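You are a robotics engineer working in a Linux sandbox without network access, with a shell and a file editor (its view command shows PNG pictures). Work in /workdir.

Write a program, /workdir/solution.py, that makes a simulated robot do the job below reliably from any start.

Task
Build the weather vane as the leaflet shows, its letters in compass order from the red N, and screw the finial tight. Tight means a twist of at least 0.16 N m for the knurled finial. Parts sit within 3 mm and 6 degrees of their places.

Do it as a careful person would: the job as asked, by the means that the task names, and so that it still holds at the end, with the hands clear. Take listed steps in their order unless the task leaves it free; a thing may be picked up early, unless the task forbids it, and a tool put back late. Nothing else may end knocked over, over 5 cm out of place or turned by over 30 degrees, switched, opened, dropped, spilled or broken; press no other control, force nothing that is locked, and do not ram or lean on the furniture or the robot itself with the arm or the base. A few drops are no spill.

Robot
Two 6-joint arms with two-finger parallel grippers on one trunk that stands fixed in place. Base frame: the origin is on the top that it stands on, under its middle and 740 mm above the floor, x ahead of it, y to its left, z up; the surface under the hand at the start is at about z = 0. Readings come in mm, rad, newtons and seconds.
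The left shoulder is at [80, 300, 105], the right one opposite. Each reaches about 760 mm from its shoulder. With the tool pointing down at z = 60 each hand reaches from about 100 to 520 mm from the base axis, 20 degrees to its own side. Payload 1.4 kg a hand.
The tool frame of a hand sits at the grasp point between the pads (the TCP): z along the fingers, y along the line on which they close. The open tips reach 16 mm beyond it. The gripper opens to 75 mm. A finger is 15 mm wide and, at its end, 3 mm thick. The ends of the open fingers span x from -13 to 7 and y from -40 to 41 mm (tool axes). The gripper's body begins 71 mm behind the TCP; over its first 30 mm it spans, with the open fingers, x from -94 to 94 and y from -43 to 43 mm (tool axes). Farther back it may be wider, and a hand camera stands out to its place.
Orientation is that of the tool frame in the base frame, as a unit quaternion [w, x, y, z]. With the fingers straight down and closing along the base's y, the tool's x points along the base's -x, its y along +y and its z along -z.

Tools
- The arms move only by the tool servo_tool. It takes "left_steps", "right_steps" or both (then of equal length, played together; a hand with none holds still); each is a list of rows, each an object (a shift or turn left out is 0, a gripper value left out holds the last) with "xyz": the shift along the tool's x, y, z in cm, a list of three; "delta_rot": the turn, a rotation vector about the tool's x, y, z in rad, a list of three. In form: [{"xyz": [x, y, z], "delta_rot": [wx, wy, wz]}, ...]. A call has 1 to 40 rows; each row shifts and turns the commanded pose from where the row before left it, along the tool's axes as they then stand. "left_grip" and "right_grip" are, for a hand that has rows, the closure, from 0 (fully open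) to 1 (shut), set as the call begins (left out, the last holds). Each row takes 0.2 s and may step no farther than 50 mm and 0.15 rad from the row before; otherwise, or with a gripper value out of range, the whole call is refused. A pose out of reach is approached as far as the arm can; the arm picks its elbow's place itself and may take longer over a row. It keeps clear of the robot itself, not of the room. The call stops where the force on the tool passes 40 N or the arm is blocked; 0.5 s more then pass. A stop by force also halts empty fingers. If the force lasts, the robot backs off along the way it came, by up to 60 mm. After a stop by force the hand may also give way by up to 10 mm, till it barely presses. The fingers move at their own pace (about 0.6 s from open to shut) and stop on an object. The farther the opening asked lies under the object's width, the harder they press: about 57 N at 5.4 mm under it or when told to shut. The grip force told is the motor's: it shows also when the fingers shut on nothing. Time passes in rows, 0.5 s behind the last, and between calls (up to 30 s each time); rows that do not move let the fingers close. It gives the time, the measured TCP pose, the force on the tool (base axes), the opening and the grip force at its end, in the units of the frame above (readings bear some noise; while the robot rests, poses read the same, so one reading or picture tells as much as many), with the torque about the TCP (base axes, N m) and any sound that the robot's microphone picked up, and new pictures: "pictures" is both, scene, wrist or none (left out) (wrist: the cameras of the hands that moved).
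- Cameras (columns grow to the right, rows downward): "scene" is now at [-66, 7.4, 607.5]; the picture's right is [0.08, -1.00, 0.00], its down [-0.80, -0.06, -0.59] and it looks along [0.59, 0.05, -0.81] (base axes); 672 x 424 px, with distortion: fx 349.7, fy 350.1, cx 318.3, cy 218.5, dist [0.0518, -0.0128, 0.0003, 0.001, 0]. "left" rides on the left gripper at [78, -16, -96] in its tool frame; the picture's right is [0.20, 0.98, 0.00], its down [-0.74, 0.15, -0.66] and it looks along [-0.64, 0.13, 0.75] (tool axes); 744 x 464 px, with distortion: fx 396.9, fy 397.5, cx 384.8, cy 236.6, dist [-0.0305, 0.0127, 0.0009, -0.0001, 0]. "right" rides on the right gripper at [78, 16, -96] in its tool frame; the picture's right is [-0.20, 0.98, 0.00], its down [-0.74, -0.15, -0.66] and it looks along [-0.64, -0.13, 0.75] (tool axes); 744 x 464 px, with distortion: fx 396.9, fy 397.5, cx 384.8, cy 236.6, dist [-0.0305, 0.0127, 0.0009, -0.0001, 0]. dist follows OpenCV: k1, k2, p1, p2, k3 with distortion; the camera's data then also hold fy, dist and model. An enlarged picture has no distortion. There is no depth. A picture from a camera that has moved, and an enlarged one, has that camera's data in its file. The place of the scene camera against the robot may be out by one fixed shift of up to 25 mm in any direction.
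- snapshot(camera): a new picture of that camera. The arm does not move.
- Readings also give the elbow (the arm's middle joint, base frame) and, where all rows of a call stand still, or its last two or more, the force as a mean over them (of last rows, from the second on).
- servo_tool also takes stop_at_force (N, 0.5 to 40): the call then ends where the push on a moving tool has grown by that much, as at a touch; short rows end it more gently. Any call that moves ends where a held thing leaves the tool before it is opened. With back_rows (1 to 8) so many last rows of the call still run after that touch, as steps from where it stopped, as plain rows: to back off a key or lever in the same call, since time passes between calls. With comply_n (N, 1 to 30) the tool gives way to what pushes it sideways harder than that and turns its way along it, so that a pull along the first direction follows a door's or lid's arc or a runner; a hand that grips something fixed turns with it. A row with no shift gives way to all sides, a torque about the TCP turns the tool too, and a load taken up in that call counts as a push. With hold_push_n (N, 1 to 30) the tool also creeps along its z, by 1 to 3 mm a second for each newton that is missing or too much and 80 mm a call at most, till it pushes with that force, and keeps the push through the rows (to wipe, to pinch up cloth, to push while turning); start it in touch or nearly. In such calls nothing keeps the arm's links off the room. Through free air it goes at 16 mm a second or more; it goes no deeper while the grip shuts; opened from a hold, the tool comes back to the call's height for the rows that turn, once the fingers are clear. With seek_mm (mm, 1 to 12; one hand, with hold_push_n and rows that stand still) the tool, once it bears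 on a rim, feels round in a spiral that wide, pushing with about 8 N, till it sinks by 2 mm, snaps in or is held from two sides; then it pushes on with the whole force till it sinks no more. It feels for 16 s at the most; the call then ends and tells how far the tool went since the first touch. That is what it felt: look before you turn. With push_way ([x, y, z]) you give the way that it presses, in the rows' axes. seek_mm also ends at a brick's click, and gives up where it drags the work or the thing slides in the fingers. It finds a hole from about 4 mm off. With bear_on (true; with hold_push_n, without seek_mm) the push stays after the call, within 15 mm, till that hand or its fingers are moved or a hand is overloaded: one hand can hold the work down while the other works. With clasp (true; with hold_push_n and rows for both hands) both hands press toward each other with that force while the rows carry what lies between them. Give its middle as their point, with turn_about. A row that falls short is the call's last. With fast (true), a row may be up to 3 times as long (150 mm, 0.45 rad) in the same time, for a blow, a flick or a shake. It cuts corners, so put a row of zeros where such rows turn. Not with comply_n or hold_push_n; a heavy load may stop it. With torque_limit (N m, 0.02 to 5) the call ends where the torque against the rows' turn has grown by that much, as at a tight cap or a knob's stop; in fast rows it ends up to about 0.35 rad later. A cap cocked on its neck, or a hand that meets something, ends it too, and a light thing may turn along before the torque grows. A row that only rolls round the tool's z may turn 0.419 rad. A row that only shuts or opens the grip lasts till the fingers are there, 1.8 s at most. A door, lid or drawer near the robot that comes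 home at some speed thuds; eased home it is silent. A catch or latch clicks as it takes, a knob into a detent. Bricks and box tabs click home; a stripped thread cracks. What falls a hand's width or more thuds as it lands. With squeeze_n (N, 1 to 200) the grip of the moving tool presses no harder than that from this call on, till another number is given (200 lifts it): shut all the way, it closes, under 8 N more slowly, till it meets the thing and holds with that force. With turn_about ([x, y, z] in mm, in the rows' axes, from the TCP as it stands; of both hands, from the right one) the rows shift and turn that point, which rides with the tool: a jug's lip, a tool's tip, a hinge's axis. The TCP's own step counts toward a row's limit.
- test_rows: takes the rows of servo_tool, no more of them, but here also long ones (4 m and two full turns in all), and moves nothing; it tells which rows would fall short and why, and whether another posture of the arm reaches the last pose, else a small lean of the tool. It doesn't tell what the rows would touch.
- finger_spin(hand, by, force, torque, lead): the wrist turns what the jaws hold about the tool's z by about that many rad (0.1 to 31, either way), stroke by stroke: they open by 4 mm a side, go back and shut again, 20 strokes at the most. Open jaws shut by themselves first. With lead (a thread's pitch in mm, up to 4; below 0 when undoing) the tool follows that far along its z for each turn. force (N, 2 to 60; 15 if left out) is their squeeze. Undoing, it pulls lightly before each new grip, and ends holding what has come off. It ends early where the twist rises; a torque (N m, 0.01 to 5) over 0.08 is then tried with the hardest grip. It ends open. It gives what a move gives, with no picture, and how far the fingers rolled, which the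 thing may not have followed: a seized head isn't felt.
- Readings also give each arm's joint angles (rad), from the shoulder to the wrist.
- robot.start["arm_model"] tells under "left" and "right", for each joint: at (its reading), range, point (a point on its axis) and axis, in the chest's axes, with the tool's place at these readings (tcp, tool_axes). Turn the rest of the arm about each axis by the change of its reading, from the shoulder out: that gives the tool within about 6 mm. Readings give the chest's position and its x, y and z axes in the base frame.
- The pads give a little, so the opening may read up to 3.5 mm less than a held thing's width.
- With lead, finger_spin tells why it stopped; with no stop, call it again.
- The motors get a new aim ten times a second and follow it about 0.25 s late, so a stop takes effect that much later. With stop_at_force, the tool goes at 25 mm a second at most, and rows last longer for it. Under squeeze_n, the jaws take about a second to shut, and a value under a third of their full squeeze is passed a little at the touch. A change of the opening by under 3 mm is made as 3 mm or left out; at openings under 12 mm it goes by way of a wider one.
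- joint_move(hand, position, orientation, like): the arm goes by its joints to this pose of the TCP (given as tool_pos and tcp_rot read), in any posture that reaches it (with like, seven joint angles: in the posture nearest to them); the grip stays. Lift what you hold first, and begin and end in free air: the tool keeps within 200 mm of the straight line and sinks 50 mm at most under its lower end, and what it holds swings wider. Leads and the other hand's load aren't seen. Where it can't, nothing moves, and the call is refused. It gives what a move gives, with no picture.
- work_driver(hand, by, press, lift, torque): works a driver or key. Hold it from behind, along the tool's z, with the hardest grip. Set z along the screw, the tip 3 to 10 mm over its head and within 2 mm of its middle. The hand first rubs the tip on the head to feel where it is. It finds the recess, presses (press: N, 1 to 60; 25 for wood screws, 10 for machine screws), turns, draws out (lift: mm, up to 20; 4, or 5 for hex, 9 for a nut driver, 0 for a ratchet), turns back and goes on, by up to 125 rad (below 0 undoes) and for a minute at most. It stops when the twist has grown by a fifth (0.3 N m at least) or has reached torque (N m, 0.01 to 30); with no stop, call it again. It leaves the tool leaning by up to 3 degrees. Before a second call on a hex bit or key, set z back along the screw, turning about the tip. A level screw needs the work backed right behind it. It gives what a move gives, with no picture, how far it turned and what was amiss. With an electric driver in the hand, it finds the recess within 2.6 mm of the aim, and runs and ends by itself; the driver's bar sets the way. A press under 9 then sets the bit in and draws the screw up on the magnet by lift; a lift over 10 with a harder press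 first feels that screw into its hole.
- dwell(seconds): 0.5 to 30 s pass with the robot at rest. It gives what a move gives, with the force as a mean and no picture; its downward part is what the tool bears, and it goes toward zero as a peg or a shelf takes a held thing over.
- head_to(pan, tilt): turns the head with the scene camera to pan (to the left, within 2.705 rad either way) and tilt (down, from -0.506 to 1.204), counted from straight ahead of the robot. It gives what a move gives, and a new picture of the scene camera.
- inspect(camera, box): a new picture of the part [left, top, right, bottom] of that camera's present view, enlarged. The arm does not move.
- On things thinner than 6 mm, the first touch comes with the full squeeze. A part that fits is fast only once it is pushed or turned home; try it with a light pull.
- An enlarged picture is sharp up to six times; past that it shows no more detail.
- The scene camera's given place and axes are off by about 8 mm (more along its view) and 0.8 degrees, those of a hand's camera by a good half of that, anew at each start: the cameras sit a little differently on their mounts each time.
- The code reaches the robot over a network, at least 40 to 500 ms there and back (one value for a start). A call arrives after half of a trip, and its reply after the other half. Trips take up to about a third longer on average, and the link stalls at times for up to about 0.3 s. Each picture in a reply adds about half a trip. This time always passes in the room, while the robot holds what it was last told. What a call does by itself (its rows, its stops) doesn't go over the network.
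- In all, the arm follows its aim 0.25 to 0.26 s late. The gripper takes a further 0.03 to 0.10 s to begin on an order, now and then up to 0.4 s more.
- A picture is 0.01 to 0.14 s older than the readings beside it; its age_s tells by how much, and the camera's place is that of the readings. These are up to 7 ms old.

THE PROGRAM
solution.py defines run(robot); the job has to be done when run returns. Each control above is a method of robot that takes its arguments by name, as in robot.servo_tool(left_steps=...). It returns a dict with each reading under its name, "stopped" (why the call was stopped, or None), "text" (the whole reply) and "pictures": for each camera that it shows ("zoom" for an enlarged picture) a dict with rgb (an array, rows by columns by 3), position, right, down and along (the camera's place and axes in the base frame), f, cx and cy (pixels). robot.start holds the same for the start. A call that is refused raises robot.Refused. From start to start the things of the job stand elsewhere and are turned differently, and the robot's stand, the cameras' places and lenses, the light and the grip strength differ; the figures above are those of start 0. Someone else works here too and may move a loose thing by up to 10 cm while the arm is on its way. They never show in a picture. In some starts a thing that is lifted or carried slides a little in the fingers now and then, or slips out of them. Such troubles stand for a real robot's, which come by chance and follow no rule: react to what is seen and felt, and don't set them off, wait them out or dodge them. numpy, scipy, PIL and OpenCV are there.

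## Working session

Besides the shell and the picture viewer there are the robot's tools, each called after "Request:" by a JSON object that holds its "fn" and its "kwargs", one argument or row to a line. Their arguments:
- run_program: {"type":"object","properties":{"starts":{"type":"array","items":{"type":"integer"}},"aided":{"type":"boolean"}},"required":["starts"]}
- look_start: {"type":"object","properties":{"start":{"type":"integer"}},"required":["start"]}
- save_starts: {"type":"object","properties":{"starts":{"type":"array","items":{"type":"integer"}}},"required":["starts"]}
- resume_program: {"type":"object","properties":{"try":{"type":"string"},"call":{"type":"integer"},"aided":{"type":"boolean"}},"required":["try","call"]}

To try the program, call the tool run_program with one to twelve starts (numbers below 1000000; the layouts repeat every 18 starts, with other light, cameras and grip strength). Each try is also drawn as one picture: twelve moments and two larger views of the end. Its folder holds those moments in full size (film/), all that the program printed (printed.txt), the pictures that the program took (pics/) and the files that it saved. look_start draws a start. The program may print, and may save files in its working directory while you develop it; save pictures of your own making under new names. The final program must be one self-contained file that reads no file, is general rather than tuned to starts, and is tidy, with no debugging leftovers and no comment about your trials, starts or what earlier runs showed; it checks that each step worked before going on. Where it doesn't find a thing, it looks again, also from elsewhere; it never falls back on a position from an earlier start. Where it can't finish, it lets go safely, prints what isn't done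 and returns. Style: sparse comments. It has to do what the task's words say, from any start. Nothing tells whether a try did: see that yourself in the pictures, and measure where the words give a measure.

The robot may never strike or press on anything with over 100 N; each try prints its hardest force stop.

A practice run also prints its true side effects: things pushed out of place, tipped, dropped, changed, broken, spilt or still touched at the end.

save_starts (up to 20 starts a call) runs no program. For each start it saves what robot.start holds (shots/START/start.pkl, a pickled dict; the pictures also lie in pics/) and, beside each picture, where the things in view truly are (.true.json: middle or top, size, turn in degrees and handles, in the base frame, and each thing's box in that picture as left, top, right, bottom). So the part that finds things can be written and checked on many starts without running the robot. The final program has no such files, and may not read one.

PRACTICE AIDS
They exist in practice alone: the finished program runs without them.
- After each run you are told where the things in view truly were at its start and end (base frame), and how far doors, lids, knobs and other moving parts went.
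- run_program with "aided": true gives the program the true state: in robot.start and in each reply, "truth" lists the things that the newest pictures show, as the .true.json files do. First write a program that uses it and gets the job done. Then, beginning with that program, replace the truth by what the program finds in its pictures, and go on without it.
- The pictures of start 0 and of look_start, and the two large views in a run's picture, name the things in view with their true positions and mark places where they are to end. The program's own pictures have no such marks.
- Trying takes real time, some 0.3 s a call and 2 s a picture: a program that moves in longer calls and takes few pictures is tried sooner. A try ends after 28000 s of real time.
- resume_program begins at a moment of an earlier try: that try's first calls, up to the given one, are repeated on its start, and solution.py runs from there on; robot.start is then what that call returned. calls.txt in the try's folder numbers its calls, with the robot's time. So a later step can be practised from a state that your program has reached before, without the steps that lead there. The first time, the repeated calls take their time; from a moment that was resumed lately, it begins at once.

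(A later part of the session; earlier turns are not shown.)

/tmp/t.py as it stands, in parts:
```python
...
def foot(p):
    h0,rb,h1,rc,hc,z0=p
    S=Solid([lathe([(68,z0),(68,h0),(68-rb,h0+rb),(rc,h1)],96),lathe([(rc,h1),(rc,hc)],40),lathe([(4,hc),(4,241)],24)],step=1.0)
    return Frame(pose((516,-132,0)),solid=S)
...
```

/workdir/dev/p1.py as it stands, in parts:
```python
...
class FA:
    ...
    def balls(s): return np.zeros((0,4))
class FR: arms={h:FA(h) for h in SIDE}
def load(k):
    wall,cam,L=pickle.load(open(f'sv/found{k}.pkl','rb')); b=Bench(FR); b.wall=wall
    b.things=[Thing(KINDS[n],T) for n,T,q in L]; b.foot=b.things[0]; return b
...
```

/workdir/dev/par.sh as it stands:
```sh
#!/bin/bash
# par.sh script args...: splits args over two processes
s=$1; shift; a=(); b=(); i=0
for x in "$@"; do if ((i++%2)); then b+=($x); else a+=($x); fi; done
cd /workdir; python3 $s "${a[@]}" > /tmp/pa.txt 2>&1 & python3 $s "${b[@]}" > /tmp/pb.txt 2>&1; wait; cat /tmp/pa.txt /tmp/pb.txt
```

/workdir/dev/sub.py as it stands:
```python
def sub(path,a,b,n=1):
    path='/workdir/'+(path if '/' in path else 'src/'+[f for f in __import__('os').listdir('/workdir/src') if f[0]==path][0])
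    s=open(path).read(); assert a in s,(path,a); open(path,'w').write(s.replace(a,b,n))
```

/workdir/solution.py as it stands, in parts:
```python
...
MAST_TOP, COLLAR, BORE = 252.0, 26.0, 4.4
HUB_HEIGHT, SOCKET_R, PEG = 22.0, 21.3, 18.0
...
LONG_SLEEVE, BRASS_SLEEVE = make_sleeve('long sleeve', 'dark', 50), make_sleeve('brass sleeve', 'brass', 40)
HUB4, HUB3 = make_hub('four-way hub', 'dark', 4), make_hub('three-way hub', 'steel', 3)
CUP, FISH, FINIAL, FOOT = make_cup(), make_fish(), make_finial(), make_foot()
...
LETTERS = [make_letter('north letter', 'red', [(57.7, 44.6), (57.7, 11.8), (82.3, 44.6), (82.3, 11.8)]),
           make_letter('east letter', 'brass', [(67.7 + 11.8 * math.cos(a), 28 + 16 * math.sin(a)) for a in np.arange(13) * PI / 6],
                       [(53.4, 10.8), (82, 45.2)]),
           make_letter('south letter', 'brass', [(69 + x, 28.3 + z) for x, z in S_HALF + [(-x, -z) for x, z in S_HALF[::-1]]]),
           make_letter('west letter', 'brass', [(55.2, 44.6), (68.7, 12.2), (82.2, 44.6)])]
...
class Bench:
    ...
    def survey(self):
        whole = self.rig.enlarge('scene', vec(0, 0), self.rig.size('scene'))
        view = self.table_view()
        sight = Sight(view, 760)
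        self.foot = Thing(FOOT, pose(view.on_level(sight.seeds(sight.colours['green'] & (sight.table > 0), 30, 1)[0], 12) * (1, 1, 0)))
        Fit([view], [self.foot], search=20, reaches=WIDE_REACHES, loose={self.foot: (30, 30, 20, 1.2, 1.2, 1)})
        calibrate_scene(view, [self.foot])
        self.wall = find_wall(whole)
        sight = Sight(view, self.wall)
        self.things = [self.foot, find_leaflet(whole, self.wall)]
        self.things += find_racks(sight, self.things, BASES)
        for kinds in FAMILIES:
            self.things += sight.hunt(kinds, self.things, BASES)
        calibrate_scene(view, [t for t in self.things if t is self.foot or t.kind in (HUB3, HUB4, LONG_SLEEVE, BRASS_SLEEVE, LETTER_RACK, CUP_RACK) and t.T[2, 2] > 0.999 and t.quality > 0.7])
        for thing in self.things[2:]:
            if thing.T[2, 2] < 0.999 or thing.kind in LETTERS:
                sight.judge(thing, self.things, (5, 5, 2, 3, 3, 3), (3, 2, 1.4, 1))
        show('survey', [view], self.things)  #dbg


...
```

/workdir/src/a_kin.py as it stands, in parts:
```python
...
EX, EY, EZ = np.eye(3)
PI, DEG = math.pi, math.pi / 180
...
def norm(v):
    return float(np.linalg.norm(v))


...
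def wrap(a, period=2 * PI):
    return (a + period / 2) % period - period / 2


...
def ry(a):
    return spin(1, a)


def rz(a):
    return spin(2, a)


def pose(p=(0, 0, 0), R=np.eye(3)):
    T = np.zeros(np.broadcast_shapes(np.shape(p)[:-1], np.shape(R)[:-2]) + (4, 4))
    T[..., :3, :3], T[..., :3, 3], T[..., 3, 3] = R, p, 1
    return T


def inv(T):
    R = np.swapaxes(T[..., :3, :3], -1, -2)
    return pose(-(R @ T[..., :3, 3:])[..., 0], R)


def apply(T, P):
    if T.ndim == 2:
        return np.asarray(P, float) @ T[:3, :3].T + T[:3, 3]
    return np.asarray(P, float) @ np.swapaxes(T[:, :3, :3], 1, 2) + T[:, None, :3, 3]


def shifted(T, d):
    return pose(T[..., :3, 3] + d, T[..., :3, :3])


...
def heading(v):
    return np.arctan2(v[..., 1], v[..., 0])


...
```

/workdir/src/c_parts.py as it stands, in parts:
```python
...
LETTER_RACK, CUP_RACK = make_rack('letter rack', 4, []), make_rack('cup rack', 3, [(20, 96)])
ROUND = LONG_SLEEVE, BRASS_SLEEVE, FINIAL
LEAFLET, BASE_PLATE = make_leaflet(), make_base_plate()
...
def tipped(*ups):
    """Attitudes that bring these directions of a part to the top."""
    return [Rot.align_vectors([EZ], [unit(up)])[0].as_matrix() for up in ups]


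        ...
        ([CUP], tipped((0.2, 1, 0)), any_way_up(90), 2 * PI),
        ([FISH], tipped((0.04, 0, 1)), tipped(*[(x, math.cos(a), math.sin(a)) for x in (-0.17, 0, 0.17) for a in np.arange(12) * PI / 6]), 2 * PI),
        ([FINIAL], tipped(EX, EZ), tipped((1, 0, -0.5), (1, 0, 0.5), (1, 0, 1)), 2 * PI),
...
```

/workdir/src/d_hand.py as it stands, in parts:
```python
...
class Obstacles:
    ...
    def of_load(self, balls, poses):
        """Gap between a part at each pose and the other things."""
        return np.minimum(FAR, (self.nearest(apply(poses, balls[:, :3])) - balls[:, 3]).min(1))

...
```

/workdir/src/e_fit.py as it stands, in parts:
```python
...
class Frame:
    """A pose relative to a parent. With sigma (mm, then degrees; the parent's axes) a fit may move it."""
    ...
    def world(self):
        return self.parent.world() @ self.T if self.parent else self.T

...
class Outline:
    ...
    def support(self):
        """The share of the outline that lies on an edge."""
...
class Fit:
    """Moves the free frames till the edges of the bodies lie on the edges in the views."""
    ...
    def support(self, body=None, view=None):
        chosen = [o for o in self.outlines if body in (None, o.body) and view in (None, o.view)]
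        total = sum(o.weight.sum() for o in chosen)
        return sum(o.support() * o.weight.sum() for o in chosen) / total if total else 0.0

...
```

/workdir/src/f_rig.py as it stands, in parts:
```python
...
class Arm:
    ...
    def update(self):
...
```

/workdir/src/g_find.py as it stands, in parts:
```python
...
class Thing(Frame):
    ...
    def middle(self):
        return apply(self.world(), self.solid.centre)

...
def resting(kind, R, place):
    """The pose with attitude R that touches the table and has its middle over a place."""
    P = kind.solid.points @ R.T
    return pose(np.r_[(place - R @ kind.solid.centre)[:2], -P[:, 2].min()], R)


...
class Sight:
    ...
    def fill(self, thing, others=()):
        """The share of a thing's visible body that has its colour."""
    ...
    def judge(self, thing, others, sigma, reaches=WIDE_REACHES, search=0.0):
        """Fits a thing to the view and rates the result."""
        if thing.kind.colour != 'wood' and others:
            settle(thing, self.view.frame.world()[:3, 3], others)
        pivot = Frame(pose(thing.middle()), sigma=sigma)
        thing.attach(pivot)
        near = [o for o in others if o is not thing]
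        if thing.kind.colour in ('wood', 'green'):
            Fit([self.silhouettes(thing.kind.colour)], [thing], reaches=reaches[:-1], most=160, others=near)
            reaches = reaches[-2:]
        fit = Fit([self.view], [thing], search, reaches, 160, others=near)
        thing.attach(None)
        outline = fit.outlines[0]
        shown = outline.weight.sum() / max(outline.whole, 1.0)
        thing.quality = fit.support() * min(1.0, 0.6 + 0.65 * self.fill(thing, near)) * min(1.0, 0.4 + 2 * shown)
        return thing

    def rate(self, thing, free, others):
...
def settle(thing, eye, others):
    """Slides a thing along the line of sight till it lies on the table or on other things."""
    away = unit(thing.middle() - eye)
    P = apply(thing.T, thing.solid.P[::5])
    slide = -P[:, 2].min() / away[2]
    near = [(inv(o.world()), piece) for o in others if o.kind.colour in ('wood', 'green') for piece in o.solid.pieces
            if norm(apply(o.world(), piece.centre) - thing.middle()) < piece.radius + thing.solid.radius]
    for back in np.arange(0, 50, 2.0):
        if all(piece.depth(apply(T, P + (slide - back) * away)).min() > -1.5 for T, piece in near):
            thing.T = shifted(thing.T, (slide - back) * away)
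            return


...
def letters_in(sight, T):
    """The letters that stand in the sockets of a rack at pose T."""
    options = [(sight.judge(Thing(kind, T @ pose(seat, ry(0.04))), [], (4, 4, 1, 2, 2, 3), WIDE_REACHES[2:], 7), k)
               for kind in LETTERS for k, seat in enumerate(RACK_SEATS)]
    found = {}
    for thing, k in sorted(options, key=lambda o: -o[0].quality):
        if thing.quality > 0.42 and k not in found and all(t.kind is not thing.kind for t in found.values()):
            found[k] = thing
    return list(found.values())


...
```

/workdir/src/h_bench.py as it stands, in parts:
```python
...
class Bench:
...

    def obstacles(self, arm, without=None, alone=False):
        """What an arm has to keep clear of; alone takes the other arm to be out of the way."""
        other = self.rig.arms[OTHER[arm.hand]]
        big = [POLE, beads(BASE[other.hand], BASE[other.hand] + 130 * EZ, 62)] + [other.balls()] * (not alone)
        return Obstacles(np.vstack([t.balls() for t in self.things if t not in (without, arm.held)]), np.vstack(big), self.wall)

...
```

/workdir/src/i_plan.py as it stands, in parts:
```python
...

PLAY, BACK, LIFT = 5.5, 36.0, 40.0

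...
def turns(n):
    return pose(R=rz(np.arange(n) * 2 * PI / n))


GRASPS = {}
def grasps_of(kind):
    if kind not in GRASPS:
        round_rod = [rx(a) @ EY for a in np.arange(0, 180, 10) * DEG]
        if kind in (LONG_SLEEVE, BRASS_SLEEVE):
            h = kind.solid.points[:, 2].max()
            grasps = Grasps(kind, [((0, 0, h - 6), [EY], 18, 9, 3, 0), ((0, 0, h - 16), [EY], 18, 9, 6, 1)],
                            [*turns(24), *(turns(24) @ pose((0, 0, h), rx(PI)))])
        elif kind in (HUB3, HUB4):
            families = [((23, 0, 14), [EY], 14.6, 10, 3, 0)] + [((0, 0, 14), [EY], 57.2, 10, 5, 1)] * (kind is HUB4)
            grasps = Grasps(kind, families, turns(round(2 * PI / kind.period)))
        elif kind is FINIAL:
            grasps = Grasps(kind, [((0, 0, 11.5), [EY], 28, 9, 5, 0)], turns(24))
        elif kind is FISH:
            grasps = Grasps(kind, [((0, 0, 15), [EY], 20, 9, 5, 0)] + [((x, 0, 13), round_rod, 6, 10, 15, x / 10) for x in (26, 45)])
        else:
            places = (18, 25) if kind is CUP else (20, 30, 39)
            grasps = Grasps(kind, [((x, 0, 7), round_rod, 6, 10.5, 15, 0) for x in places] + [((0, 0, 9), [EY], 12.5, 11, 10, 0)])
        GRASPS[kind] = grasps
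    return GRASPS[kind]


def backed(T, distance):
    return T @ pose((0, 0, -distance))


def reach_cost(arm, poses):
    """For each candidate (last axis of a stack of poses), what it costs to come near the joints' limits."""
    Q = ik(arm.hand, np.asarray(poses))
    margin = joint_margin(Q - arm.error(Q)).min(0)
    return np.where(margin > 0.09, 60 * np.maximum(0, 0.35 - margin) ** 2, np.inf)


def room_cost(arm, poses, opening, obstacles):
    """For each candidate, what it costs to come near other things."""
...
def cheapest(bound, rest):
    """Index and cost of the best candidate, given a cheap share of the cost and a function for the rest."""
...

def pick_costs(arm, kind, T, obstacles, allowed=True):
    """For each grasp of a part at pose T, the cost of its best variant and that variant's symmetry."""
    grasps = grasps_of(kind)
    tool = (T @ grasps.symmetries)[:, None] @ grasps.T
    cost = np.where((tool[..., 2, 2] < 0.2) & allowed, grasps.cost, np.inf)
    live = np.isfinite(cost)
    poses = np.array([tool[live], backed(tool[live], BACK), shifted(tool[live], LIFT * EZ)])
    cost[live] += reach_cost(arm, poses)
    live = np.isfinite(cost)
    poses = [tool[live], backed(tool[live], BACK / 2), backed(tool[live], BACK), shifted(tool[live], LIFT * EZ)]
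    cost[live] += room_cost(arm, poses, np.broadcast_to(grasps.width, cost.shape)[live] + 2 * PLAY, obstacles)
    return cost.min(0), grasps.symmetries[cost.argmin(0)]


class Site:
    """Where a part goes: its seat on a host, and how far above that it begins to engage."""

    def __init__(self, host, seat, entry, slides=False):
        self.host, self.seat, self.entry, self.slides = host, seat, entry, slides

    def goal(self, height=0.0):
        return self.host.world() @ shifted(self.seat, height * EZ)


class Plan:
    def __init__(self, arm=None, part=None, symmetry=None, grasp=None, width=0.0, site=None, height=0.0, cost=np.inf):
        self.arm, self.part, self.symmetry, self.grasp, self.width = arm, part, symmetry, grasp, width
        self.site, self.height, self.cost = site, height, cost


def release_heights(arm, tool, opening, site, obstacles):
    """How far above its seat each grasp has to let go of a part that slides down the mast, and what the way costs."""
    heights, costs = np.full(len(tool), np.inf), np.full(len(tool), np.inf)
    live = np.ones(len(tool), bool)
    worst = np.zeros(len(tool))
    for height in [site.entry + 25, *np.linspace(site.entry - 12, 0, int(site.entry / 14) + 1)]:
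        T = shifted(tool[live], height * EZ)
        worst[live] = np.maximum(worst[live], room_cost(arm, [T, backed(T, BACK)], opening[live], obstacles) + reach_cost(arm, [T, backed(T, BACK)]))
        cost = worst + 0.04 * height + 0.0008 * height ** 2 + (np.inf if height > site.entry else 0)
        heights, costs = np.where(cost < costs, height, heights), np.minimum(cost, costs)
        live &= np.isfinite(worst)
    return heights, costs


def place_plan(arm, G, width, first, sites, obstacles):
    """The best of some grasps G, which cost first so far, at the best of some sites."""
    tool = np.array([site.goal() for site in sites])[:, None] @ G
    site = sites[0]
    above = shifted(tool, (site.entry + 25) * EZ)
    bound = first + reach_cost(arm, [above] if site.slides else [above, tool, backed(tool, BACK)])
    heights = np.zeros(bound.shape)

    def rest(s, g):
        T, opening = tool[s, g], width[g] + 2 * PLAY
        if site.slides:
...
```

```bash
cd /workdir && cp -r src bak/src1 && python3 - <<'EOF'
s=open('/workdir/src/i_plan.py').read()
a=s.index("def pick_costs")
s=s[:a]+'''class Site:
    """Where a part goes: its seat on a host, how far above that it begins to engage, and how it gets there."""

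    def __init__(self, host, seat, entry, way):
        self.host, self.seat, self.entry, self.way = host, seat, entry, way

    def goal(self, height=0.0):
        return self.host.world() @ shifted(self.seat, height * EZ)


class Plan:
    def __init__(self, cost=np.inf, **details):
        self.cost, self.turn = cost, 0.0
        self.__dict__.update(details)


def cheaper(plans):
    return min(plans, key=lambda plan: plan.cost, default=Plan())


def pick_options(bench, part, without=()):
    """For each arm, the grasps that can take a part from where it is, with their costs and best symmetries."""
    grasps, options = grasps_of(part.kind), []
    tool = (part.world() @ grasps.symmetries)[:, None] @ grasps.T
    for arm in bench.rig.arms.values():
        cost = np.where(tool[..., 2, 2] < 0.2, grasps.cost, np.inf)
        live = np.isfinite(cost)
        cost[live] += reach_cost(arm, [tool[live], backed(tool[live], BACK), shifted(tool[live], LIFT * EZ)])
        live = np.isfinite(cost)
        poses = [tool[live], backed(tool[live], BACK / 2), backed(tool[live], BACK), shifted(tool[live], LIFT * EZ)]
        opening = np.broadcast_to(grasps.width, cost.shape)[live] + 2 * PLAY
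        cost[live] += room_cost(arm, poses, opening, bench.obstacles(arm, [part, *without], alone=True))
        live = np.isfinite(cost.min(0))
        if live.any():
            options.append((arm, grasps.T[live], grasps.width[live], cost.min(0)[live], grasps.symmetries[cost.argmin(0)[live]]))
    return options


def release_heights(arm, tool, opening, site, obstacles):
    """How far above its seat each grasp has to let go of a part that slides down the mast, and what the way costs."""
    heights, costs = np.full(len(tool), np.inf), np.full(len(tool), np.inf)
    live = np.ones(len(tool), bool)
    worst = np.zeros(len(tool))
    for height in [site.entry + HOVER, *np.linspace(site.entry - 12, 0, int(site.entry / 14) + 1)]:
        T = shifted(tool[live], height * EZ)
        poses = [T, backed(T, BACK)] if height < site.entry else [T]
        worst[live] = np.maximum(worst[live], room_cost(arm, poses, opening[live], obstacles) + reach_cost(arm, poses))
        cost = worst + 0.04 * height + 0.0008 * height ** 2 + (np.inf if height > site.entry else 0)
        heights, costs = np.where(cost < costs, height, heights), np.minimum(cost, costs)
        live &= np.isfinite(worst)
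    return heights, costs


def plan_transfer(bench, part, options, sites, without=()):
    """The best of some ways to hold a part, at the best of some sites."""
    site, goals, plans = sites[0], np.array([s.goal() for s in sites]), []
    for arm, grasps, widths, costs, symmetries in options:
        obstacles = bench.obstacles(arm, [part, *without], alone=True)
        tool = goals[:, None] @ grasps
        poses = [shifted(tool, (site.entry + HOVER) * EZ)]
        if site.way == 'screw':
            poses += [(goals @ pose(site.entry * EZ, rz(-a)))[:, None] @ grasps for a in np.linspace(0, FIRST_STROKE, 4)]
        elif site.way != 'slide':
            poses += [tool, backed(tool, BACK / 2), backed(tool, BACK)]
        bound = costs + reach_cost(arm, poses)
        heights = np.zeros(bound.shape)

        def rest(s, g):
            if site.way != 'slide':
                return room_cost(arm, [T[s, g] for T in poses], widths[g] + 2 * PLAY, obstacles)
            heights[s, g], cost = release_heights(arm, tool[s, g], widths[g] + 2 * PLAY, site, obstacles)
            return cost

        best, cost = cheapest(bound, rest)
        if best:
            s, g = best
            plans.append(Plan(cost, arm=arm, part=part, symmetry=symmetries[g], grasp=grasps[g], width=widths[g], site=sites[s], height=heights[s, g]))
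    return cheaper(plans)


def plan_with_turn(bench, part, options, sites):
    """The best transfer into a socket if its hub is first turned."""
    hub, turns_tried = sites[0].host, np.arange(-12, 12) * PI / 12
    start, plans = hub.T, []
    for turn in turns_tried:
        hub.T = start @ pose(R=rz(turn))
        plans.append(plan_transfer(bench, part, options, sites))
    hub.T = start
    costs = np.array([plan.cost for plan in plans])
    for plan, turn, *near in zip(plans, turns_tried, np.roll(costs, 1), np.roll(costs, -1)):
        plan.cost, plan.turn = np.mean(np.minimum(near + [plan.cost], plan.cost + 12)) + 2 + 1.2 * abs(turn), turn
    return cheaper(plans)


def plan_sweep(bench, hub, turn):
    """A loose hold on something that stands out from a hub, with which a hand can lead it round by turn."""
    riders, plans = bench.on(hub), []
    swings = hub.world() @ pose(R=rz(np.linspace(0, turn, int(abs(turn) / 0.3) + 2))) @ inv(hub.world())
    for arm in bench.rig.arms.values():
        fixed = bench.obstacles(arm, riders + [hub], alone=True)
        for part in riders or [hub]:
            grasps, moving = grasps_of(part.kind), bench.obstacles(arm, [part], alone=True)
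            G = (grasps.symmetries[:, None] @ grasps.T).reshape(-1, 4, 4)
            widths = np.tile(grasps.width, len(grasps.symmetries))
            tool = part.world() @ G
            lever = np.linalg.norm((tool[:, :3, 3] - hub.world()[:3, 3])[:, :2], axis=1)
            first = [tool, backed(tool, BACK / 2), backed(tool, BACK)]
            later = [S @ tool for S in swings[1:]] + [swings[-1] @ first[-1]]
            bound = np.where((abs(tool[:, 2, 1]) < 0.5) & (tool[:, 2, 2] < 0) & (widths < 15), 120 / (lever + 1) + 4 * abs(tool[:, 2, 1]), np.inf)
            live = np.isfinite(bound)
            bound[live] += reach_cost(arm, [T[live] for T in first + later])
            best, cost = cheapest(bound, lambda g: room_cost(arm, [T[g] for T in first], widths[g] + 2 * PLAY, moving)
                                  + room_cost(arm, [T[g] for T in later], widths[g] + 2 * PLAY, fixed))
            if best:
                plans.append(Plan(cost, arm=arm, part=part, symmetry=np.eye(4), grasp=G[best], width=widths[best], turn=turn))
    return cheaper(plans)


def plan_put_down(bench, part, options, onward, seed):
    """The best way to lay a part on a free spot of the table, counting what the function onward says the next step costs."""
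    rng, kind, plans = np.random.default_rng(seed), part.kind, []
    spots = rng.uniform((170, -380, 0), (480, 380, 0), (400, 3))
    poses = np.array([resting(kind, rz(rng.uniform(0, 2 * PI)) @ kind.rests[rng.integers(len(kind.rests))], spot) for spot in spots])
    room = bench.obstacles(bench.rig.arms['left'], [part]).of_load(kind.balls, poses)
    poses = poses[(room > 28) & (np.linalg.norm(spots - bench.foot.T[:3, 3], axis=1) > 120 + kind.solid.radius / 2)]
    state = part.T, part.parent
    for T in poses[:90] if options else []:
        plan = plan_transfer(bench, part, options, [Site(TABLE, T, 10.0, 'lay')])
        if plan.cost < cheaper(plans).cost:
            part.T, part.parent = T, None
            plan.cost += onward()
            part.T, part.parent = state
            plans += [plan] * int(np.isfinite(plan.cost))
        if len(plans) > 7:
            break
    return cheaper(plans)


def plan_strokes(bench, finial):
    """The arm, grasp and range of angles that turn the finial farthest at a time, clear of the fish however it swings."""
    grasps, step, plans = grasps_of(FINIAL), 6 * DEG, []
    tool = (bench.foot.world() @ pose((0, 0, SEATS[-1] + 2)) @ turns(60))[:, None] @ grasps.T
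    swept = [apply(bench.foot.world() @ S @ t.T, t.kind.balls[:, :3]) for t in bench.on(bench.foot) if t.kind is FISH for S in turns(36)]
    for arm in bench.rig.arms.values():
        obstacles = bench.obstacles(arm, [finial], alone=True, extra=[np.c_[P, FISH.balls[:, 3]] for P in swept])
        cost = np.where(tool[..., 2, 2] < 0, reach_cost(arm, [tool, shifted(tool, 10 * EZ)]), np.inf)
        live = cost < 2.5
        cost[live] += room_cost(arm, [tool[live]], np.full(live.sum(), 28 + 2 * PLAY), obstacles) / 2
        cost[~live] = np.inf
        for count in range(6, 31):
            worst = np.max([np.roll(cost, k, 0)[::1] for k in range(0, -count - 1, -1)], 0)
            k, g = np.unravel_index(worst.argmin(), worst.shape)
            plans.append(Plan(worst[k, g] + 12 / (count * step), arm=arm, grasp=grasps.T[g], start=(k + count) * step, turn=count * step))
    return cheaper(plans)
'''
s=s.replace("PLAY, BACK, LIFT = 5.5, 36.0, 40.0","PLAY, BACK, LIFT, HOVER, FIRST_STROKE = 5.5, 36.0, 40.0, 25.0, 75 * DEG\nTABLE = Frame(pose())")
s=s.replace("np.roll(cost, k, 0)[::1] for k in range(0, -count - 1, -1)","np.roll(cost, -k, 0) for k in range(count + 1)")
s=s.replace("""        GRASPS[kind] = grasps""","""            grasps.cost = grasps.cost + 3 * abs(grasps.T[:, 2, 1]) * (kind is not CUP)
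        GRASPS[kind] = grasps""")
open('/workdir/src/i_plan.py','w').write(s)
exec(open('/workdir/dev/sub.py').read())
sub('h','''    def obstacles(self, arm, without=None, alone=False):''','''    def on(self, host):
        return sorted((t for t in self.things if t.parent is host), key=lambda t: t.T[2, 3])

    def obstacles(self, arm, without=(), alone=False, extra=()):''')
sub('h',"np.vstack([t.balls() for t in self.things if t not in (without, arm.held)])","np.vstack([t.balls() for t in self.things if t not in without and not (t is arm.held and t.parent)] + list(extra))")
sub('c',"ROUND = LONG","STACK = LONG_SLEEVE, HUB4, LONG_SLEEVE, HUB3, BRASS_SLEEVE, FISH, FINIAL\nSEATS, WAYS = COLLAR + np.cumsum([0, 50, HUB_HEIGHT, 50, HUB_HEIGHT, 40, 26]), {HUB4: 4, HUB3: 3}\nROUND = LONG")
EOF
cat > src/l_build.py <<'EOF'


# ---------------------------------------------------------------- the job

EASY, FAIR = 7.0, 15.0


class Builder(Worker):
    def __init__(self, rig, bench):
        super().__init__(rig, bench)
        self.tight, self.round = False, 0

    def due(self):
        """The host of the next parts by the leaflet, and their kinds."""
        bench = self.bench
        stack = bench.on(bench.foot)
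        for hub in stack:
            riders = [t.kind for t in bench.on(hub)]
            if len(riders) < WAYS.get(hub.kind, 0):
                return hub, [CUP] if hub.kind is HUB3 else [kind for kind in LETTERS if kind not in riders]
        return bench.foot, list(STACK[len(stack):len(stack) + 1])

    def sites(self, kind, host, any_turn=False):
        if host is self.bench.foot:
            seat = SEATS[len(self.bench.on(host))]
            return [Site(host, S @ pose(seat * EZ), MAST_TOP - seat, 'screw' if kind is FINIAL else 'slide') for S in turns(24)]
        angles = np.arange(24) * PI / 12 if any_turn else np.arange(WAYS[host.kind]) * host.kind.period
        for rider in [] if any_turn else self.bench.on(host):
            at = heading(rider.T[:3, 3])
            if kind is CUP:
                angles = angles[abs(wrap(angles - at)) > 0.5]
            else:
                angles = angles[abs(wrap(angles - at + (LETTERS.index(kind) - LETTERS.index(rider.kind)) * PI / 2)) < 0.5]
        return [Site(host, pose(R=rz(a)) @ pose((SOCKET_R, 0, HUB_HEIGHT)), PEG, 'peg') for a in angles]

    def onward_cost(self, part, host):
        """What it would cost to fit a part from where it lies, with its hub turned to suit."""
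        free = [] if host is self.bench.foot else self.bench.on(host) + [host]
        return plan_transfer(self.bench, part, pick_options(self.bench, part), self.sites(part.kind, host, True), free).cost

    def choose(self, parts, host):
        """The best next move: straight to the vane, after a turn of the hub, by way of the table, or clearing a neighbour."""
        bench = self.bench
        options = {part: pick_options(bench, part) for part in parts}
        best = cheaper(plan_transfer(bench, part, options[part], self.sites(part.kind, host)) for part in parts)
        if best.cost > EASY and host is not bench.foot:
            for part in parts:
                plan = plan_with_turn(bench, part, options[part], self.sites(part.kind, host))
                best = cheaper([best, plan] if abs(plan.turn) > 0.1 else [best])
        for part in parts:
            if best.cost > FAIR:
                plan = plan_put_down(bench, part, options[part], lambda: self.onward_cost(part, host) + 3, self.round)
                best = cheaper([best, plan])
        for part in parts:
            near = [t for t in bench.on(None) if t.kind.rests and t.kind.leans and t not in parts and norm(t.middle() - part.middle()) < t.solid.radius + 110]
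            for other in near if best.cost > FAIR else []:
                cost = plan_transfer(bench, part, pick_options(bench, part, [other]), self.sites(part.kind, host, True), [other]).cost
                if cost + 5 < best.cost:
                    best = cheaper([best, plan_put_down(bench, other, pick_options(bench, other), lambda: cost + 3, self.round)])
        return best
EOF
cat > dev/p2.py <<'EOF'
exec(open('/workdir/dev/p1.py').read().split("if __name__")[0])
def note(*a): pass
def lean(T): return round(math.degrees(math.acos(-T[2,2])))
if __name__=='__main__':
  for k in map(int,sys.argv[1:]):
    b=load(k); w=Builder(FR,b); out=[]; T0=time.time()
    for step in range(40):
        host,kinds=w.due()
        if not kinds: break
        parts=[t for t in b.on(None) if t.kind in kinds]
        if not parts:
            t=Thing(kinds[0],w.sites(kinds[0],host)[0].seat); t.parent=host; b.things.append(t); out.append('-'); continue
        t0=time.time(); w.round+=1; p=w.choose(parts,host); dt=time.time()-t0
        if not np.isfinite(p.cost):
            out.append(f'NONE:{kinds[0].name[:5]}'); t=parts[0]; t.T=w.sites(t.kind,host)[0].seat; t.parent=host; continue
        if p.turn:
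            s=plan_sweep(b,host,p.turn); out.append(f'T{p.turn/DEG:.0f}({s.cost:.0f})'); host.T=host.T@pose(R=rz(p.turn)); continue
        out.append(f"{'>' if p.site.way=='lay' else ''}{p.part.kind.name[:3]}{p.arm.hand[0].upper()}{p.cost:.0f}"+(f'h{p.height:.0f}' if p.height>5 else '')+(f'[{dt:.0f}s]' if dt>8 else ''))
        p.part.T,p.part.parent=p.site.seat,(None if p.site.way=='lay' else host)
    s=plan_strokes(b,b.on(b.foot)[-1])
    print(k,b.foot.T[:2,3].round(),f'{time.time()-T0:.0f}s',' '.join(out),'|',f'{s.arm.hand[0]} {s.cost:.1f} {s.turn/DEG:.0f}deg lean{lean(s.grasp)}' if np.isfinite(s.cost) else 'NOSTROKE',flush=True)
EOF
time dev/par.sh dev/p2.py $(seq 0 17)
```

```text
0 [395.  93.] 9s lonR7 >fouR24 fouR10 easL4 T120(inf) wesL4 T90(2) norL4 T-105(inf) souL4 lonR4h14 thrL6 winL5 >winR16 T-120(inf) winR7 >winR18 T-90(17) winR11 braL7 fisR6 finR8 | l 9.2 90deg lean50
2 [220.  79.] 8s lonL7 fouR10 wesL3 norL5 souL8 easL9 lonL3h14 thrR9 T-45(8) winL9 T-30(12) winR9 >winR30 T-90(11) winR9 braR2 fisR6 >finL13 finL5 | r 9.2 96deg lean50
4 [ 519. -133.] 9s lonR7 >lonR13 fouR10 easL1 T-60(8) norL1 T-90(inf) wesL1 T-90(inf) souL1 lonR3h14 thrR5 winL7 T-60(inf) winR7 T-135(inf) winR11 braR2 fisR4 finR12 | r 10.1 102deg lean60
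6 [235. -16.] 5s lonR7 fouR10 souL2 T-30(17) easL2 T-105(10) norL2 T-75(5) wesL2 lonR3h14 thrR6 T60(inf) winR11 >winR20 T-120(inf) winR7 NONE:wind  braR2 fisR13h13 finR9 | l 9.1 96deg lean50
8 [291.  97.] 7s lonL7 >fouL18 fouL9 easL6 wesL7 T-60(8) norL5 T105(19) souL5 lonR3h14 thrL15 winR6 >winR15 T-105(inf) winR8 NONE:wind  braR9 fisR4 finL7 | r 9.7 108deg lean60
10 [195.  18.] 8s lonR7 fouR17h80 easL1 T-45(24) norL2 T-90(23) wesL2 T-90(19) souL2 lonL3h14 thrR5 winL11 T-60(inf) winL8 >winR16 winR11 braR2 fisR3 >finR13 finR4 | r 9.4 90deg lean50
12 [184. 118.] 6s lonR7 >fouL17 fouR9 easL6 norL6 T45(8) souL5 T105(inf) wesL4 lonR3h14 thrR5 >winR14 T-45(8) winR6 >winR24 T-120(inf) winR6 NONE:wind  braR2 fisR3 finR4 | r 9.5 96deg lean50
14 [ 251. -113.] 6s lonL7 fouR15h67 wesL5 souL5 norL5 T-165(inf) easL5 lonL3h14 thrL6 T60(5) winR4 winR10 >winR23 winL13 braR3 fisR3 >finL18 finL4 | l 9.6 108deg lean60
16 [139. 137.] 8s lonR7 >fouL17 fouR9 easL5 T135(inf) wesL4 T90(inf) norL4 T-150(inf) souL4 lonR3h14 >thrL13 thrR6 T-45(inf) winR11 >winR19 T-105(inf) winR9 NONE:wind  braR2 fisR10h13 >finR21 finR7 | r 13.1 60deg lean50
1 [381.  16.] 6s lonR7 fouR10 easL4 T120(inf) wesL4 T90(2) norL4 T-120(inf) souL4 lonL4h14 thrR5 winR10 T60(7) winL13 NONE:wind  braL2 fisL15 finL7 | l 9.3 90deg lean50
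3 [337.  31.] 10s lonR7 >fouR17 fouL9 T30(5) wesL6 norL7 T75(2) souL4 easL5 lonL3h14 thrL9 T45(5) winL8 winR9 >winR14 T-90(9) winR9 braR2 fisR6 - | l 9.2 90deg lean50
5 [342.  32.] 5s lonR7 fouR10 easL2 norL5 souL5 T-75(2) wesL4 lonL3h14 thrL7 winR8 T-105(inf) winR10 NONE:wind  braL7 fisR6 >finR14 finR4 | l 9.2 96deg lean50
7 [ 376. -103.] 5s lonR7 fouR10 souL3 T30(2) wesL4 norL6 T-105(2) easL4 lonR3h14 thrL6 winR3 winR10 NONE:wind  braR2 fisR3 >finR12 finR4 | r 9.4 90deg lean50
9 [154.  72.] 8s lonR7 fouR10 easL4 T135(inf) wesL4 T90(inf) norL4 T-120(inf) souL5 lonR4h14 thrR6 T45(5) winL12 T-120(inf) winL13 >winR21 T45(8) winR11 braR2 NONE:fish  finL13 | l 11.7 72deg lean50
11 [356.  38.] 9s lonL7 fouR10 easL6 T135(inf) wesL5 T75(2) norL5 T-120(inf) souL4 lonL3h14 thrR6 winR7 >fisR16 >braR16 >winR16 T-135(inf) winR8 T-30(7) winR13 braL2 fisL6 finR10 | l 9.3 90deg lean50
13 [307. 104.] 10s lonR7 fouR10 T30(5) norL5 T75(2) souL4 wesL10 easL12 lonL3h14 thrR7 T45(5) winR10 >winR18 T-120(inf) winR9 >winR19 >winR14 >winR14 >winL13 >winR14 T-90(10) winR9 braR2 fisR8 NONE:finia | r 9.7 108deg lean60
15 [550. -86.] 12s lonR8 >fisR18 fouR13 easL1 T105(inf) souL2 T90(inf) wesL2 T90(inf) norL3 >lonL9 lonR6 >thrR22 thrR12 winR11 >winR23 T-105(inf) winR6 NONE:wind  braR8 fisR5 finL5 | r 11.4 84deg lean60
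17 [243.  -8.] 8s lonR7 fouL10 norL4 easL5 T30(2) souL5 T105(10) wesL4 lonL3h14 thrR5 T-45(6) winR8 T-135(inf) winR10 >winR18 T-105(inf) winR9 braR2 fisR4 >finR14 finR4 | l 9.3 90deg lean50
real	1m16.235s
user	2m19.752s
sys	0m0.615s
```

```bash
cd /workdir && cat > dev/p3.py <<'EOF'
exec(open('/workdir/dev/p1.py').read().split("if __name__")[0])
def note(*a): pass
for k in map(int,sys.argv[1:]):
    b=load(k); w=Builder(FR,b)
    print(k,'foot',b.foot.T[:2,3].round())
    for t in b.things:
        if t.kind.leans and t.kind not in LETTERS:
            o=pick_options(b,t); c=min([x[3].min() for x in o]+[99])
            if c>7 or t.kind is CUP: print('  ',t.kind.name,t.middle().round(),t.T[2,:3],[(x[0].hand[0],len(x[1]),round(x[3].min(),1)) for x in o])
EOF
python3 dev/p3.py 1 5 6 7 8 9 12 13 15 16
```

```text
1 foot [381.  16.]
   wind cup [373. 153.   8.] [0.2  0.98 0.02] [('l', 14, np.float64(3.3))]
   wind cup [ 252. -293.    8.] [0.2  0.98 0.03] [('r', 33, np.float64(3.3))]
   wind cup [ 525. -270.   25.] [0.06 1.   0.04] []
5 foot [342.  32.]
   wind cup [ 347. -380.    3.] [ 0.19  0.98 -0.01] []
   wind cup [ 424. -307.   12.] [0.05 0.87 0.49] [('r', 29, np.float64(3.1))]
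   wind cup [ 463. -126.    8.] [ 0.19  0.98 -0.  ] [('l', 3, np.float64(9.5)), ('r', 16, np.float64(4.9))]
6 foot [235. -16.]
   fish pointer [ 567. -370.   21.] [-0.08  0.01  1.  ] [('r', 27, np.float64(8.6))]
   wind cup [ 352. -208.    8.] [0.19 0.98 0.02] [('r', 29, np.float64(3.0))]
   wind cup [ 177. -302.    8.] [ 0.16  0.99 -0.05] [('r', 16, np.float64(5.0))]
   wind cup [ 463. -427.   19.] [ 0.21  0.98 -0.  ] []
7 foot [ 376. -103.]
   wind cup [ 241. -429.    8.] [0.2  0.98 0.01] [('r', 28, np.float64(3.0))]
   wind cup [ 513. -156.    8.] [ 0.21  0.98 -0.02] [('r', 3, np.float64(7.5))]
   wind cup [ 374. -404.   43.] [0.65 0.2  0.73] [('r', 13, np.float64(1.0))]
8 foot [291.  97.]
   wind cup [145.  50.   8.] [ 0.21  0.98 -0.03] [('l', 11, np.float64(3.6)), ('r', 19, np.float64(3.6))]
   wind cup [ 335. -266.    8.] [0.2  0.98 0.  ] [('r', 24, np.float64(2.9))]
   wind cup [429.  35.   6.] [0.14 0.99 0.02] [('l', 1, np.float64(9.2)), ('r', 9, np.float64(5.6))]
9 foot [154.  72.]
   wind cup [242. -59.   8.] [0.19 0.98 0.01] [('l', 9, np.float64(6.1)), ('r', 32, np.float64(3.1))]
   wind cup [350. -76.   9.] [0.19 0.98 0.02] [('l', 9, np.float64(5.6)), ('r', 25, np.float64(2.8))]
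   fish pointer [ 495. -417.    3.] [ 0.07  1.   -0.01] []
   wind cup [456. -60.   8.] [ 0.19  0.98 -0.03] [('l', 9, np.float64(6.2)), ('r', 12, np.float64(5.7))]
12 foot [184. 118.]
   wind cup [313. -35.   8.] [0.19 0.98 0.02] [('l', 4, np.float64(8.4)), ('r', 31, np.float64(3.0))]
   wind cup [540.  42.   8.] [0.18 0.98 0.02] [('l', 1, np.float64(8.1)), ('r', 3, np.float64(7.9))]
   wind cup [606. 227.  41.] [-0.92 -0.4   0.04] [('l', 4, np.float64(8.5))]
13 foot [307. 104.]
   wind cup [ 208. -154.    4.] [0.15 0.99 0.  ] [('l', 3, np.float64(10.5)), ('r', 2, np.float64(8.4))]
   wind cup [ 341. -350.    8.] [ 0.15  0.98 -0.11] [('r', 17, np.float64(4.2))]
   wind cup [ 203. -278.    8.] [ 0.1   0.91 -0.41] [('r', 10, np.float64(4.8))]
15 foot [550. -86.]
   wind cup [ 501. -423.    8.] [ 0.19  0.98 -0.01] [('r', 16, np.float64(5.1))]
   wind cup [ 189. -327.    2.] [ 0.08  0.94 -0.33] [('r', 1, np.float64(9.9))]
   wind cup [ 439. -308.   20.] [0.17 0.86 0.48] []
16 foot [139. 137.]
   wind cup [ 290. -181.    8.] [0.21 0.98 0.03] [('r', 30, np.float64(3.5))]
   wind cup [362. 100.   8.] [0.19 0.98 0.02] [('l', 22, np.float64(3.0)), ('r', 11, np.float64(4.7))]
   wind cup [ 617. -139.   19.] [ 0.03 -1.    0.07] [('r', 2, np.float64(11.0))]
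```

```bash
cd /workdir && cat > /tmp/ed.py <<'EOF'
exec(open('/workdir/dev/sub.py').read())
sub('g','''        if thing.kind.colour != 'wood' and others:
            settle(thing, self.view.frame.world()[:3, 3], others)
        pivot =''','''        falls = thing.kind.leans and others is not None
        near = [o for o in others or [] if o is not thing]
        if falls:
            settle(thing, self.view.frame.world()[:3, 3], near)
        pivot =''')
sub('g','''        near = [o for o in others if o is not thing]
''','')
sub('g','''        outline = fit.outlines[0]
        shown = outline.weight.sum() / max(outline.whole, 1.0)
        thing.quality = fit.support() * min(1.0, 0.6 + 0.65 * self.fill(thing, near)) * min(1.0, 0.4 + 2 * shown)
        return thing
''','''        if falls:
            settle(thing, self.view.frame.world()[:3, 3], near)
            fit = Fit([self.view], [thing], reaches=reaches[-2:], most=160, others=near, loose={thing: (3, 3, 0.2, 0.5, 0.5, 2)})
        thing.quality = self.quality(fit.outlines[0], near)
        return thing

    def quality(self, outline, others):
        shown = outline.weight.sum() / max(outline.whole, 1.0)
        return outline.support() * min(1.0, 0.6 + 0.65 * self.fill(outline.body, others)) * min(1.0, 0.4 + 1.5 * shown)
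''')
sub('g',"ry(0.04))), [], (4,","ry(0.04))), None, (4,")
sub('g',"min() > -1.5 for T, piece in near):\n            thing.T = shifted(thing.T, (slide - back) * away)","min() > -1.0 for T, piece in near):\n            thing.T = shifted(thing.T, (slide - back) * away)")
sub('c',"([FISH], tipped((0.04, 0, 1)),","([FISH], tipped((0.04, 0, 1), (0.07, 1, 0), (0.07, -1, 0)),")
sub('h',"sight.judge(thing, self.things, (5, 5, 2, 3, 3, 3), (3, 2, 1.4, 1))","") if 'sight.judge(thing, self.things, (5' in open('src/h_bench.py').read() else None
sub('i',"[((x, 0, 7), round_rod, 6, 10.5, 15, 0) for x in places]","[((x, 0, 7), round_rod, 6, depth, 15, cost) for x in places for depth, cost in ((10.5, 0), (12.8, 1.5))]")
sub('i',"places = (18, 25) if kind is CUP","places = (16, 21.5, 27) if kind is CUP")
sub('i',"for part in riders or [hub]:","for part in riders + [hub]:")
sub('i',"def plan_sweep(bench, hub, turn):\n    \"\"\"A loose hold on something that stands out from a hub, with which a hand can lead it round by turn.\"\"\"","def plan_sweep(bench, hub, turn):\n    \"\"\"A loose hold on something that stands out from a hub, with which a hand can lead it round by turn.\"\"\"")
s=open('dev/p2.py').read()
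s=s.replace("s=plan_sweep(b,host,p.turn); out.append(f'T{p.turn/DEG:.0f}({s.cost:.0f})'); host.T=host.T@pose(R=rz(p.turn)); continue",
"s=w.choose_sweep(host,p.turn); out.append(f'T{s.turn/DEG:.0f}/{p.turn/DEG:.0f}({s.cost:.0f})'); host.T=host.T@pose(R=rz(s.turn or p.turn)); continue")
open('dev/p2.py','w').write(s)
open('src/l_build.py','a').write('''
    def choose_sweep(self, hub, turn):
        """Leads a hub through as much of a turn as a hand does well at once."""
        plans = [plan_sweep(self.bench, hub, turn / parts) for parts in (1, 1.5, 2, 3, 4.5) if parts == 1 or abs(turn / parts) > 0.3]
        return min(plans, key=lambda plan: plan.cost + 5 * abs(turn / (plan.turn or 1e-6)))
''')
EOF
python3 /tmp/ed.py; dev/par.sh dev/d4.py $(seq 0 17) | cut -c1-300; time dev/par.sh dev/p2.py $(seq 0 17)
```

```text
0 18 25s cam2 
2 18 23s cam2 fish p q0.81 e4 tilt129/52
4 18 15s cam4 
6 18 17s cam3 
8 18 19s cam4 finial q0.63 e4 tilt41/90
10 18 23s cam3 fish p q0.77 e3 tilt171/8
12 18 24s cam2 wind c q0.74 e198 | MISS wind c[492, -191]t81
14 18 29s cam2 wind c q0.60 e37 | MISS wind c[610, -298]t90
16 18 21s cam2 wind c q0.50 e309 | MISS wind c[627, -141]t90
1 18 13s cam4 fish p q0.78 e8 tilt90/3
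3 17 16s cam4 MISS finial[544, 55]t90
5 18 26s cam4 
7 18 20s cam3 wind c q0.48 e4
9 18 28s cam3 south  q0.52 e6
11 18 15s cam3 
13 18 23s cam2 south  q0.50 e6
15 18 44s cam4 
17 18 34s cam3 three- q0.55 e10
0 [395.  93.] 13s lonR7 >fouR24 fouR10 easL4 T60/120(6) T60/60(2) wesL4 T90/90(2) norL4 T-70/-105(2) T-45/-45(2) souL4 lonL3h14 thrL6 winR6 winL9 T-60/-60(5) winR9 braL15h13 fisR9 finR13 | l 9.2 90deg lean50
2 [220.  79.] 9s lonL7 fouR10 wesL3 norL5 souL8 easL9 lonL3h14 thrR9 winR10 winL12 T-60/-60(7) winR13 braR2 >fisR31 fisR8h13 NONE:finia | r 9.4 90deg lean50
4 [ 518. -133.] 14s lonR7 >lonR13 fouR10 easL1 T-60/-60(6) norL1 T-60/-90(2) T-30/-30(5) wesL1 T-60/-90(2) T-30/-30(6) souL1 lonR3h14 thrR5 winL8 T-50/-75(5) winR8 T-50/-150(9) T-90/-90(7) winR7 braR2 fisR7 finR12 | r 9.9 102deg lean60
6 [235. -16.] 15s lonR7 fouR10 souL2 T-30/-30(5) easL2 T-70/-105(2) T-30/-30(6) norL2 T-60/-90(2) wesR5 lonR3h14 thrR6 >braR14 T45/45(5) winR12 >winR20 T-90/-135(6) T-30/-45(6) winR11 >winR30 T-90/-90(6) winR9 braR2 >fisR14 fisL3 finR4 | l 9.1 96deg lean50
8 [291.  97.] 10s lonL7 >fouL18 fouL9 easL6 wesL8 T-60/-60(6) norL5 T70/105(8) T30/30(2) souL5 lonR3h14 thrL15 winR7 winL13 >winR16 T-70/-105(5) T-30/-30(5) winR10 braL5 fisR7 finL5 | r 9.7 108deg lean60
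10 [195.  18.] 13s lonR7 fouR17h80 souL1 T-30/-45(5) easL1 T-70/-105(3) norL4 T-80/-120(7) T-30/-45(3) wesL1 lonL3h14 thrR5 winL8 T-45/-45(5) winR10 >winR14 T-60/-60(6) winL10 braR5 NONE:fish  >finR12 finR4 | r 9.4 90deg lean50
12 [184. 118.] 9s lonR7 >fouL17 fouR9 easL6 norL6 T45/45(6) souL5 T105/105(12) wesL4 lonR3h14 thrR5 T40/60(5) T15/15(5) winR11 >winR23 T-70/-105(5) T-30/-30(8) winR7 NONE:wind  braR2 fisR4 finR4 | r 9.5 96deg lean50
14 [ 251. -113.] 8s lonL7 fouR14h67 wesL5 souL5 norL5 T-82/-165(4) T-90/-90(6) easL3 lonL3h14 thrL6 T-45/-45(5) winR4 winR10 winR15 braR5 fisR4 >finL15 finL4 | l 9.6 108deg lean60
16 [139. 137.] 16s lonR7 >fouL17 fouR9 easL4 T50/150(6) T23/105(11) T0/75(inf) wesL4 T60/90(9) norL7 T-70/-105(9) T-45/-45(2) souL4 lonR3h14 >thrL13 thrR5 T40/60(5) T0/15(inf) winR9 >winR18 T0/-105(inf) winR8 NONE:wind  braR2 fisR14 >finR20 finR7 | r 13.1 60deg lean50
1 [381.  16.] 9s lonR7 fouR10 easL4 T60/120(5) T60/60(2) wesL4 T90/90(2) norL4 T-80/-120(2) T-30/-30(2) souL4 lonL3h14 thrR5 winR7 T60/60(5) winL9 NONE:wind  braR2 fisL14 finL6 | l 9.3 90deg lean50
3 [336.  31.] 11s lonR7 >fouR17 fouL9 wesL6 T-75/-75(6) norL4 T68/135(3) T60/60(2) souL4 easL6 lonL3h14 thrL13 winR10 winL11 T-50/-75(5) T-30/-30(5) winR11 braL2 fisR12 - | l 9.2 90deg lean50
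5 [342.  32.] 9s lonL7 fouR10 easL2 norL5 souL5 T-75/-75(2) wesL4 lonL3h14 thrL7 winR8 T-45/-45(5) winR9 >winR15 T-75/-150(7) T-75/-75(5) winR8 braL6 fisR7 >finR12 finR4 | l 9.1 96deg lean50
7 [ 376. -103.] 6s lonR7 fouR10 souL3 T30/30(2) wesL4 norL6 T-105/-105(2) easL4 lonR3h14 thrL6 winR5 T-60/-90(5) winR10 NONE:wind  braR2 fisR5 finR10 | r 9.3 90deg lean50
9 [154.  72.] 17s lonR7 fouR10 easL4 T68/135(8) T75/75(6) wesL4 T75/75(10) norL4 T-52/-105(2) T-30/-60(10) T-30/-30(3) souL5 lonR3h14 thrR6 T45/45(5) winL11 >winR16 T30/30(7) winR8 >winR17 >winR16 T-52/-105(11) T-60/-60(8) winR10 braR2 fisR16 >finR19 finR6 | r 11.6 72deg lean50
11 [356.  38.] 15s lonL7 fouR10 easL6 T68/135(5) T60/60(2) wesL5 T90/90(3) norL5 T-80/-120(2) T-45/-45(2) souL4 lonL3h14 thrR8 winR8 >braR14 >fisR15 >winR17 winL8 >winR18 T68/135(6) T60/60(5) winL8 braL2 fisR6 finR9 | l 9.3 90deg lean50
13 [307. 105.] 11s lonR7 fouL11 souL8 T-30/-30(5) norL6 wesL10 T-60/-60(2) easL9 lonL3h14 thrR7 winR8 T-52/-105(7) T-45/-45(5) winR7 >winR16 T-45/-45(5) winR8 braR2 fisR10 NONE:finia | r 9.7 108deg lean60
15 [550. -86.] 22s lonR8 >fisR18 fouR13 easL1 T70/105(2) T30/30(2) souL2 T60/90(2) wesR5 T90/135(2) T45/45(2) norL3 >lonL9 lonR6 >thrR22 thrR12 winR10 >winR15 T-50/-75(5) winR8 >winR20 T-45/-135(9) T-90/-90(6) winR9 braR8 fisR6 finL4 | r 11.6 84deg lean60
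17 [242.  -8.] 11s lonR7 fouL10 norL4 easL5 T30/30(2) souL5 T90/90(6) wesL4 lonR3h14 thrR5 T30/30(5) winR8 T-60/-60(6) winR9 >winR18 T70/105(6) winL11 braR2 fisR15h26 >finR19 finR4 | l 9.3 90deg lean50
real	1m53.533s
user	3m38.809s
sys	0m0.441s
```

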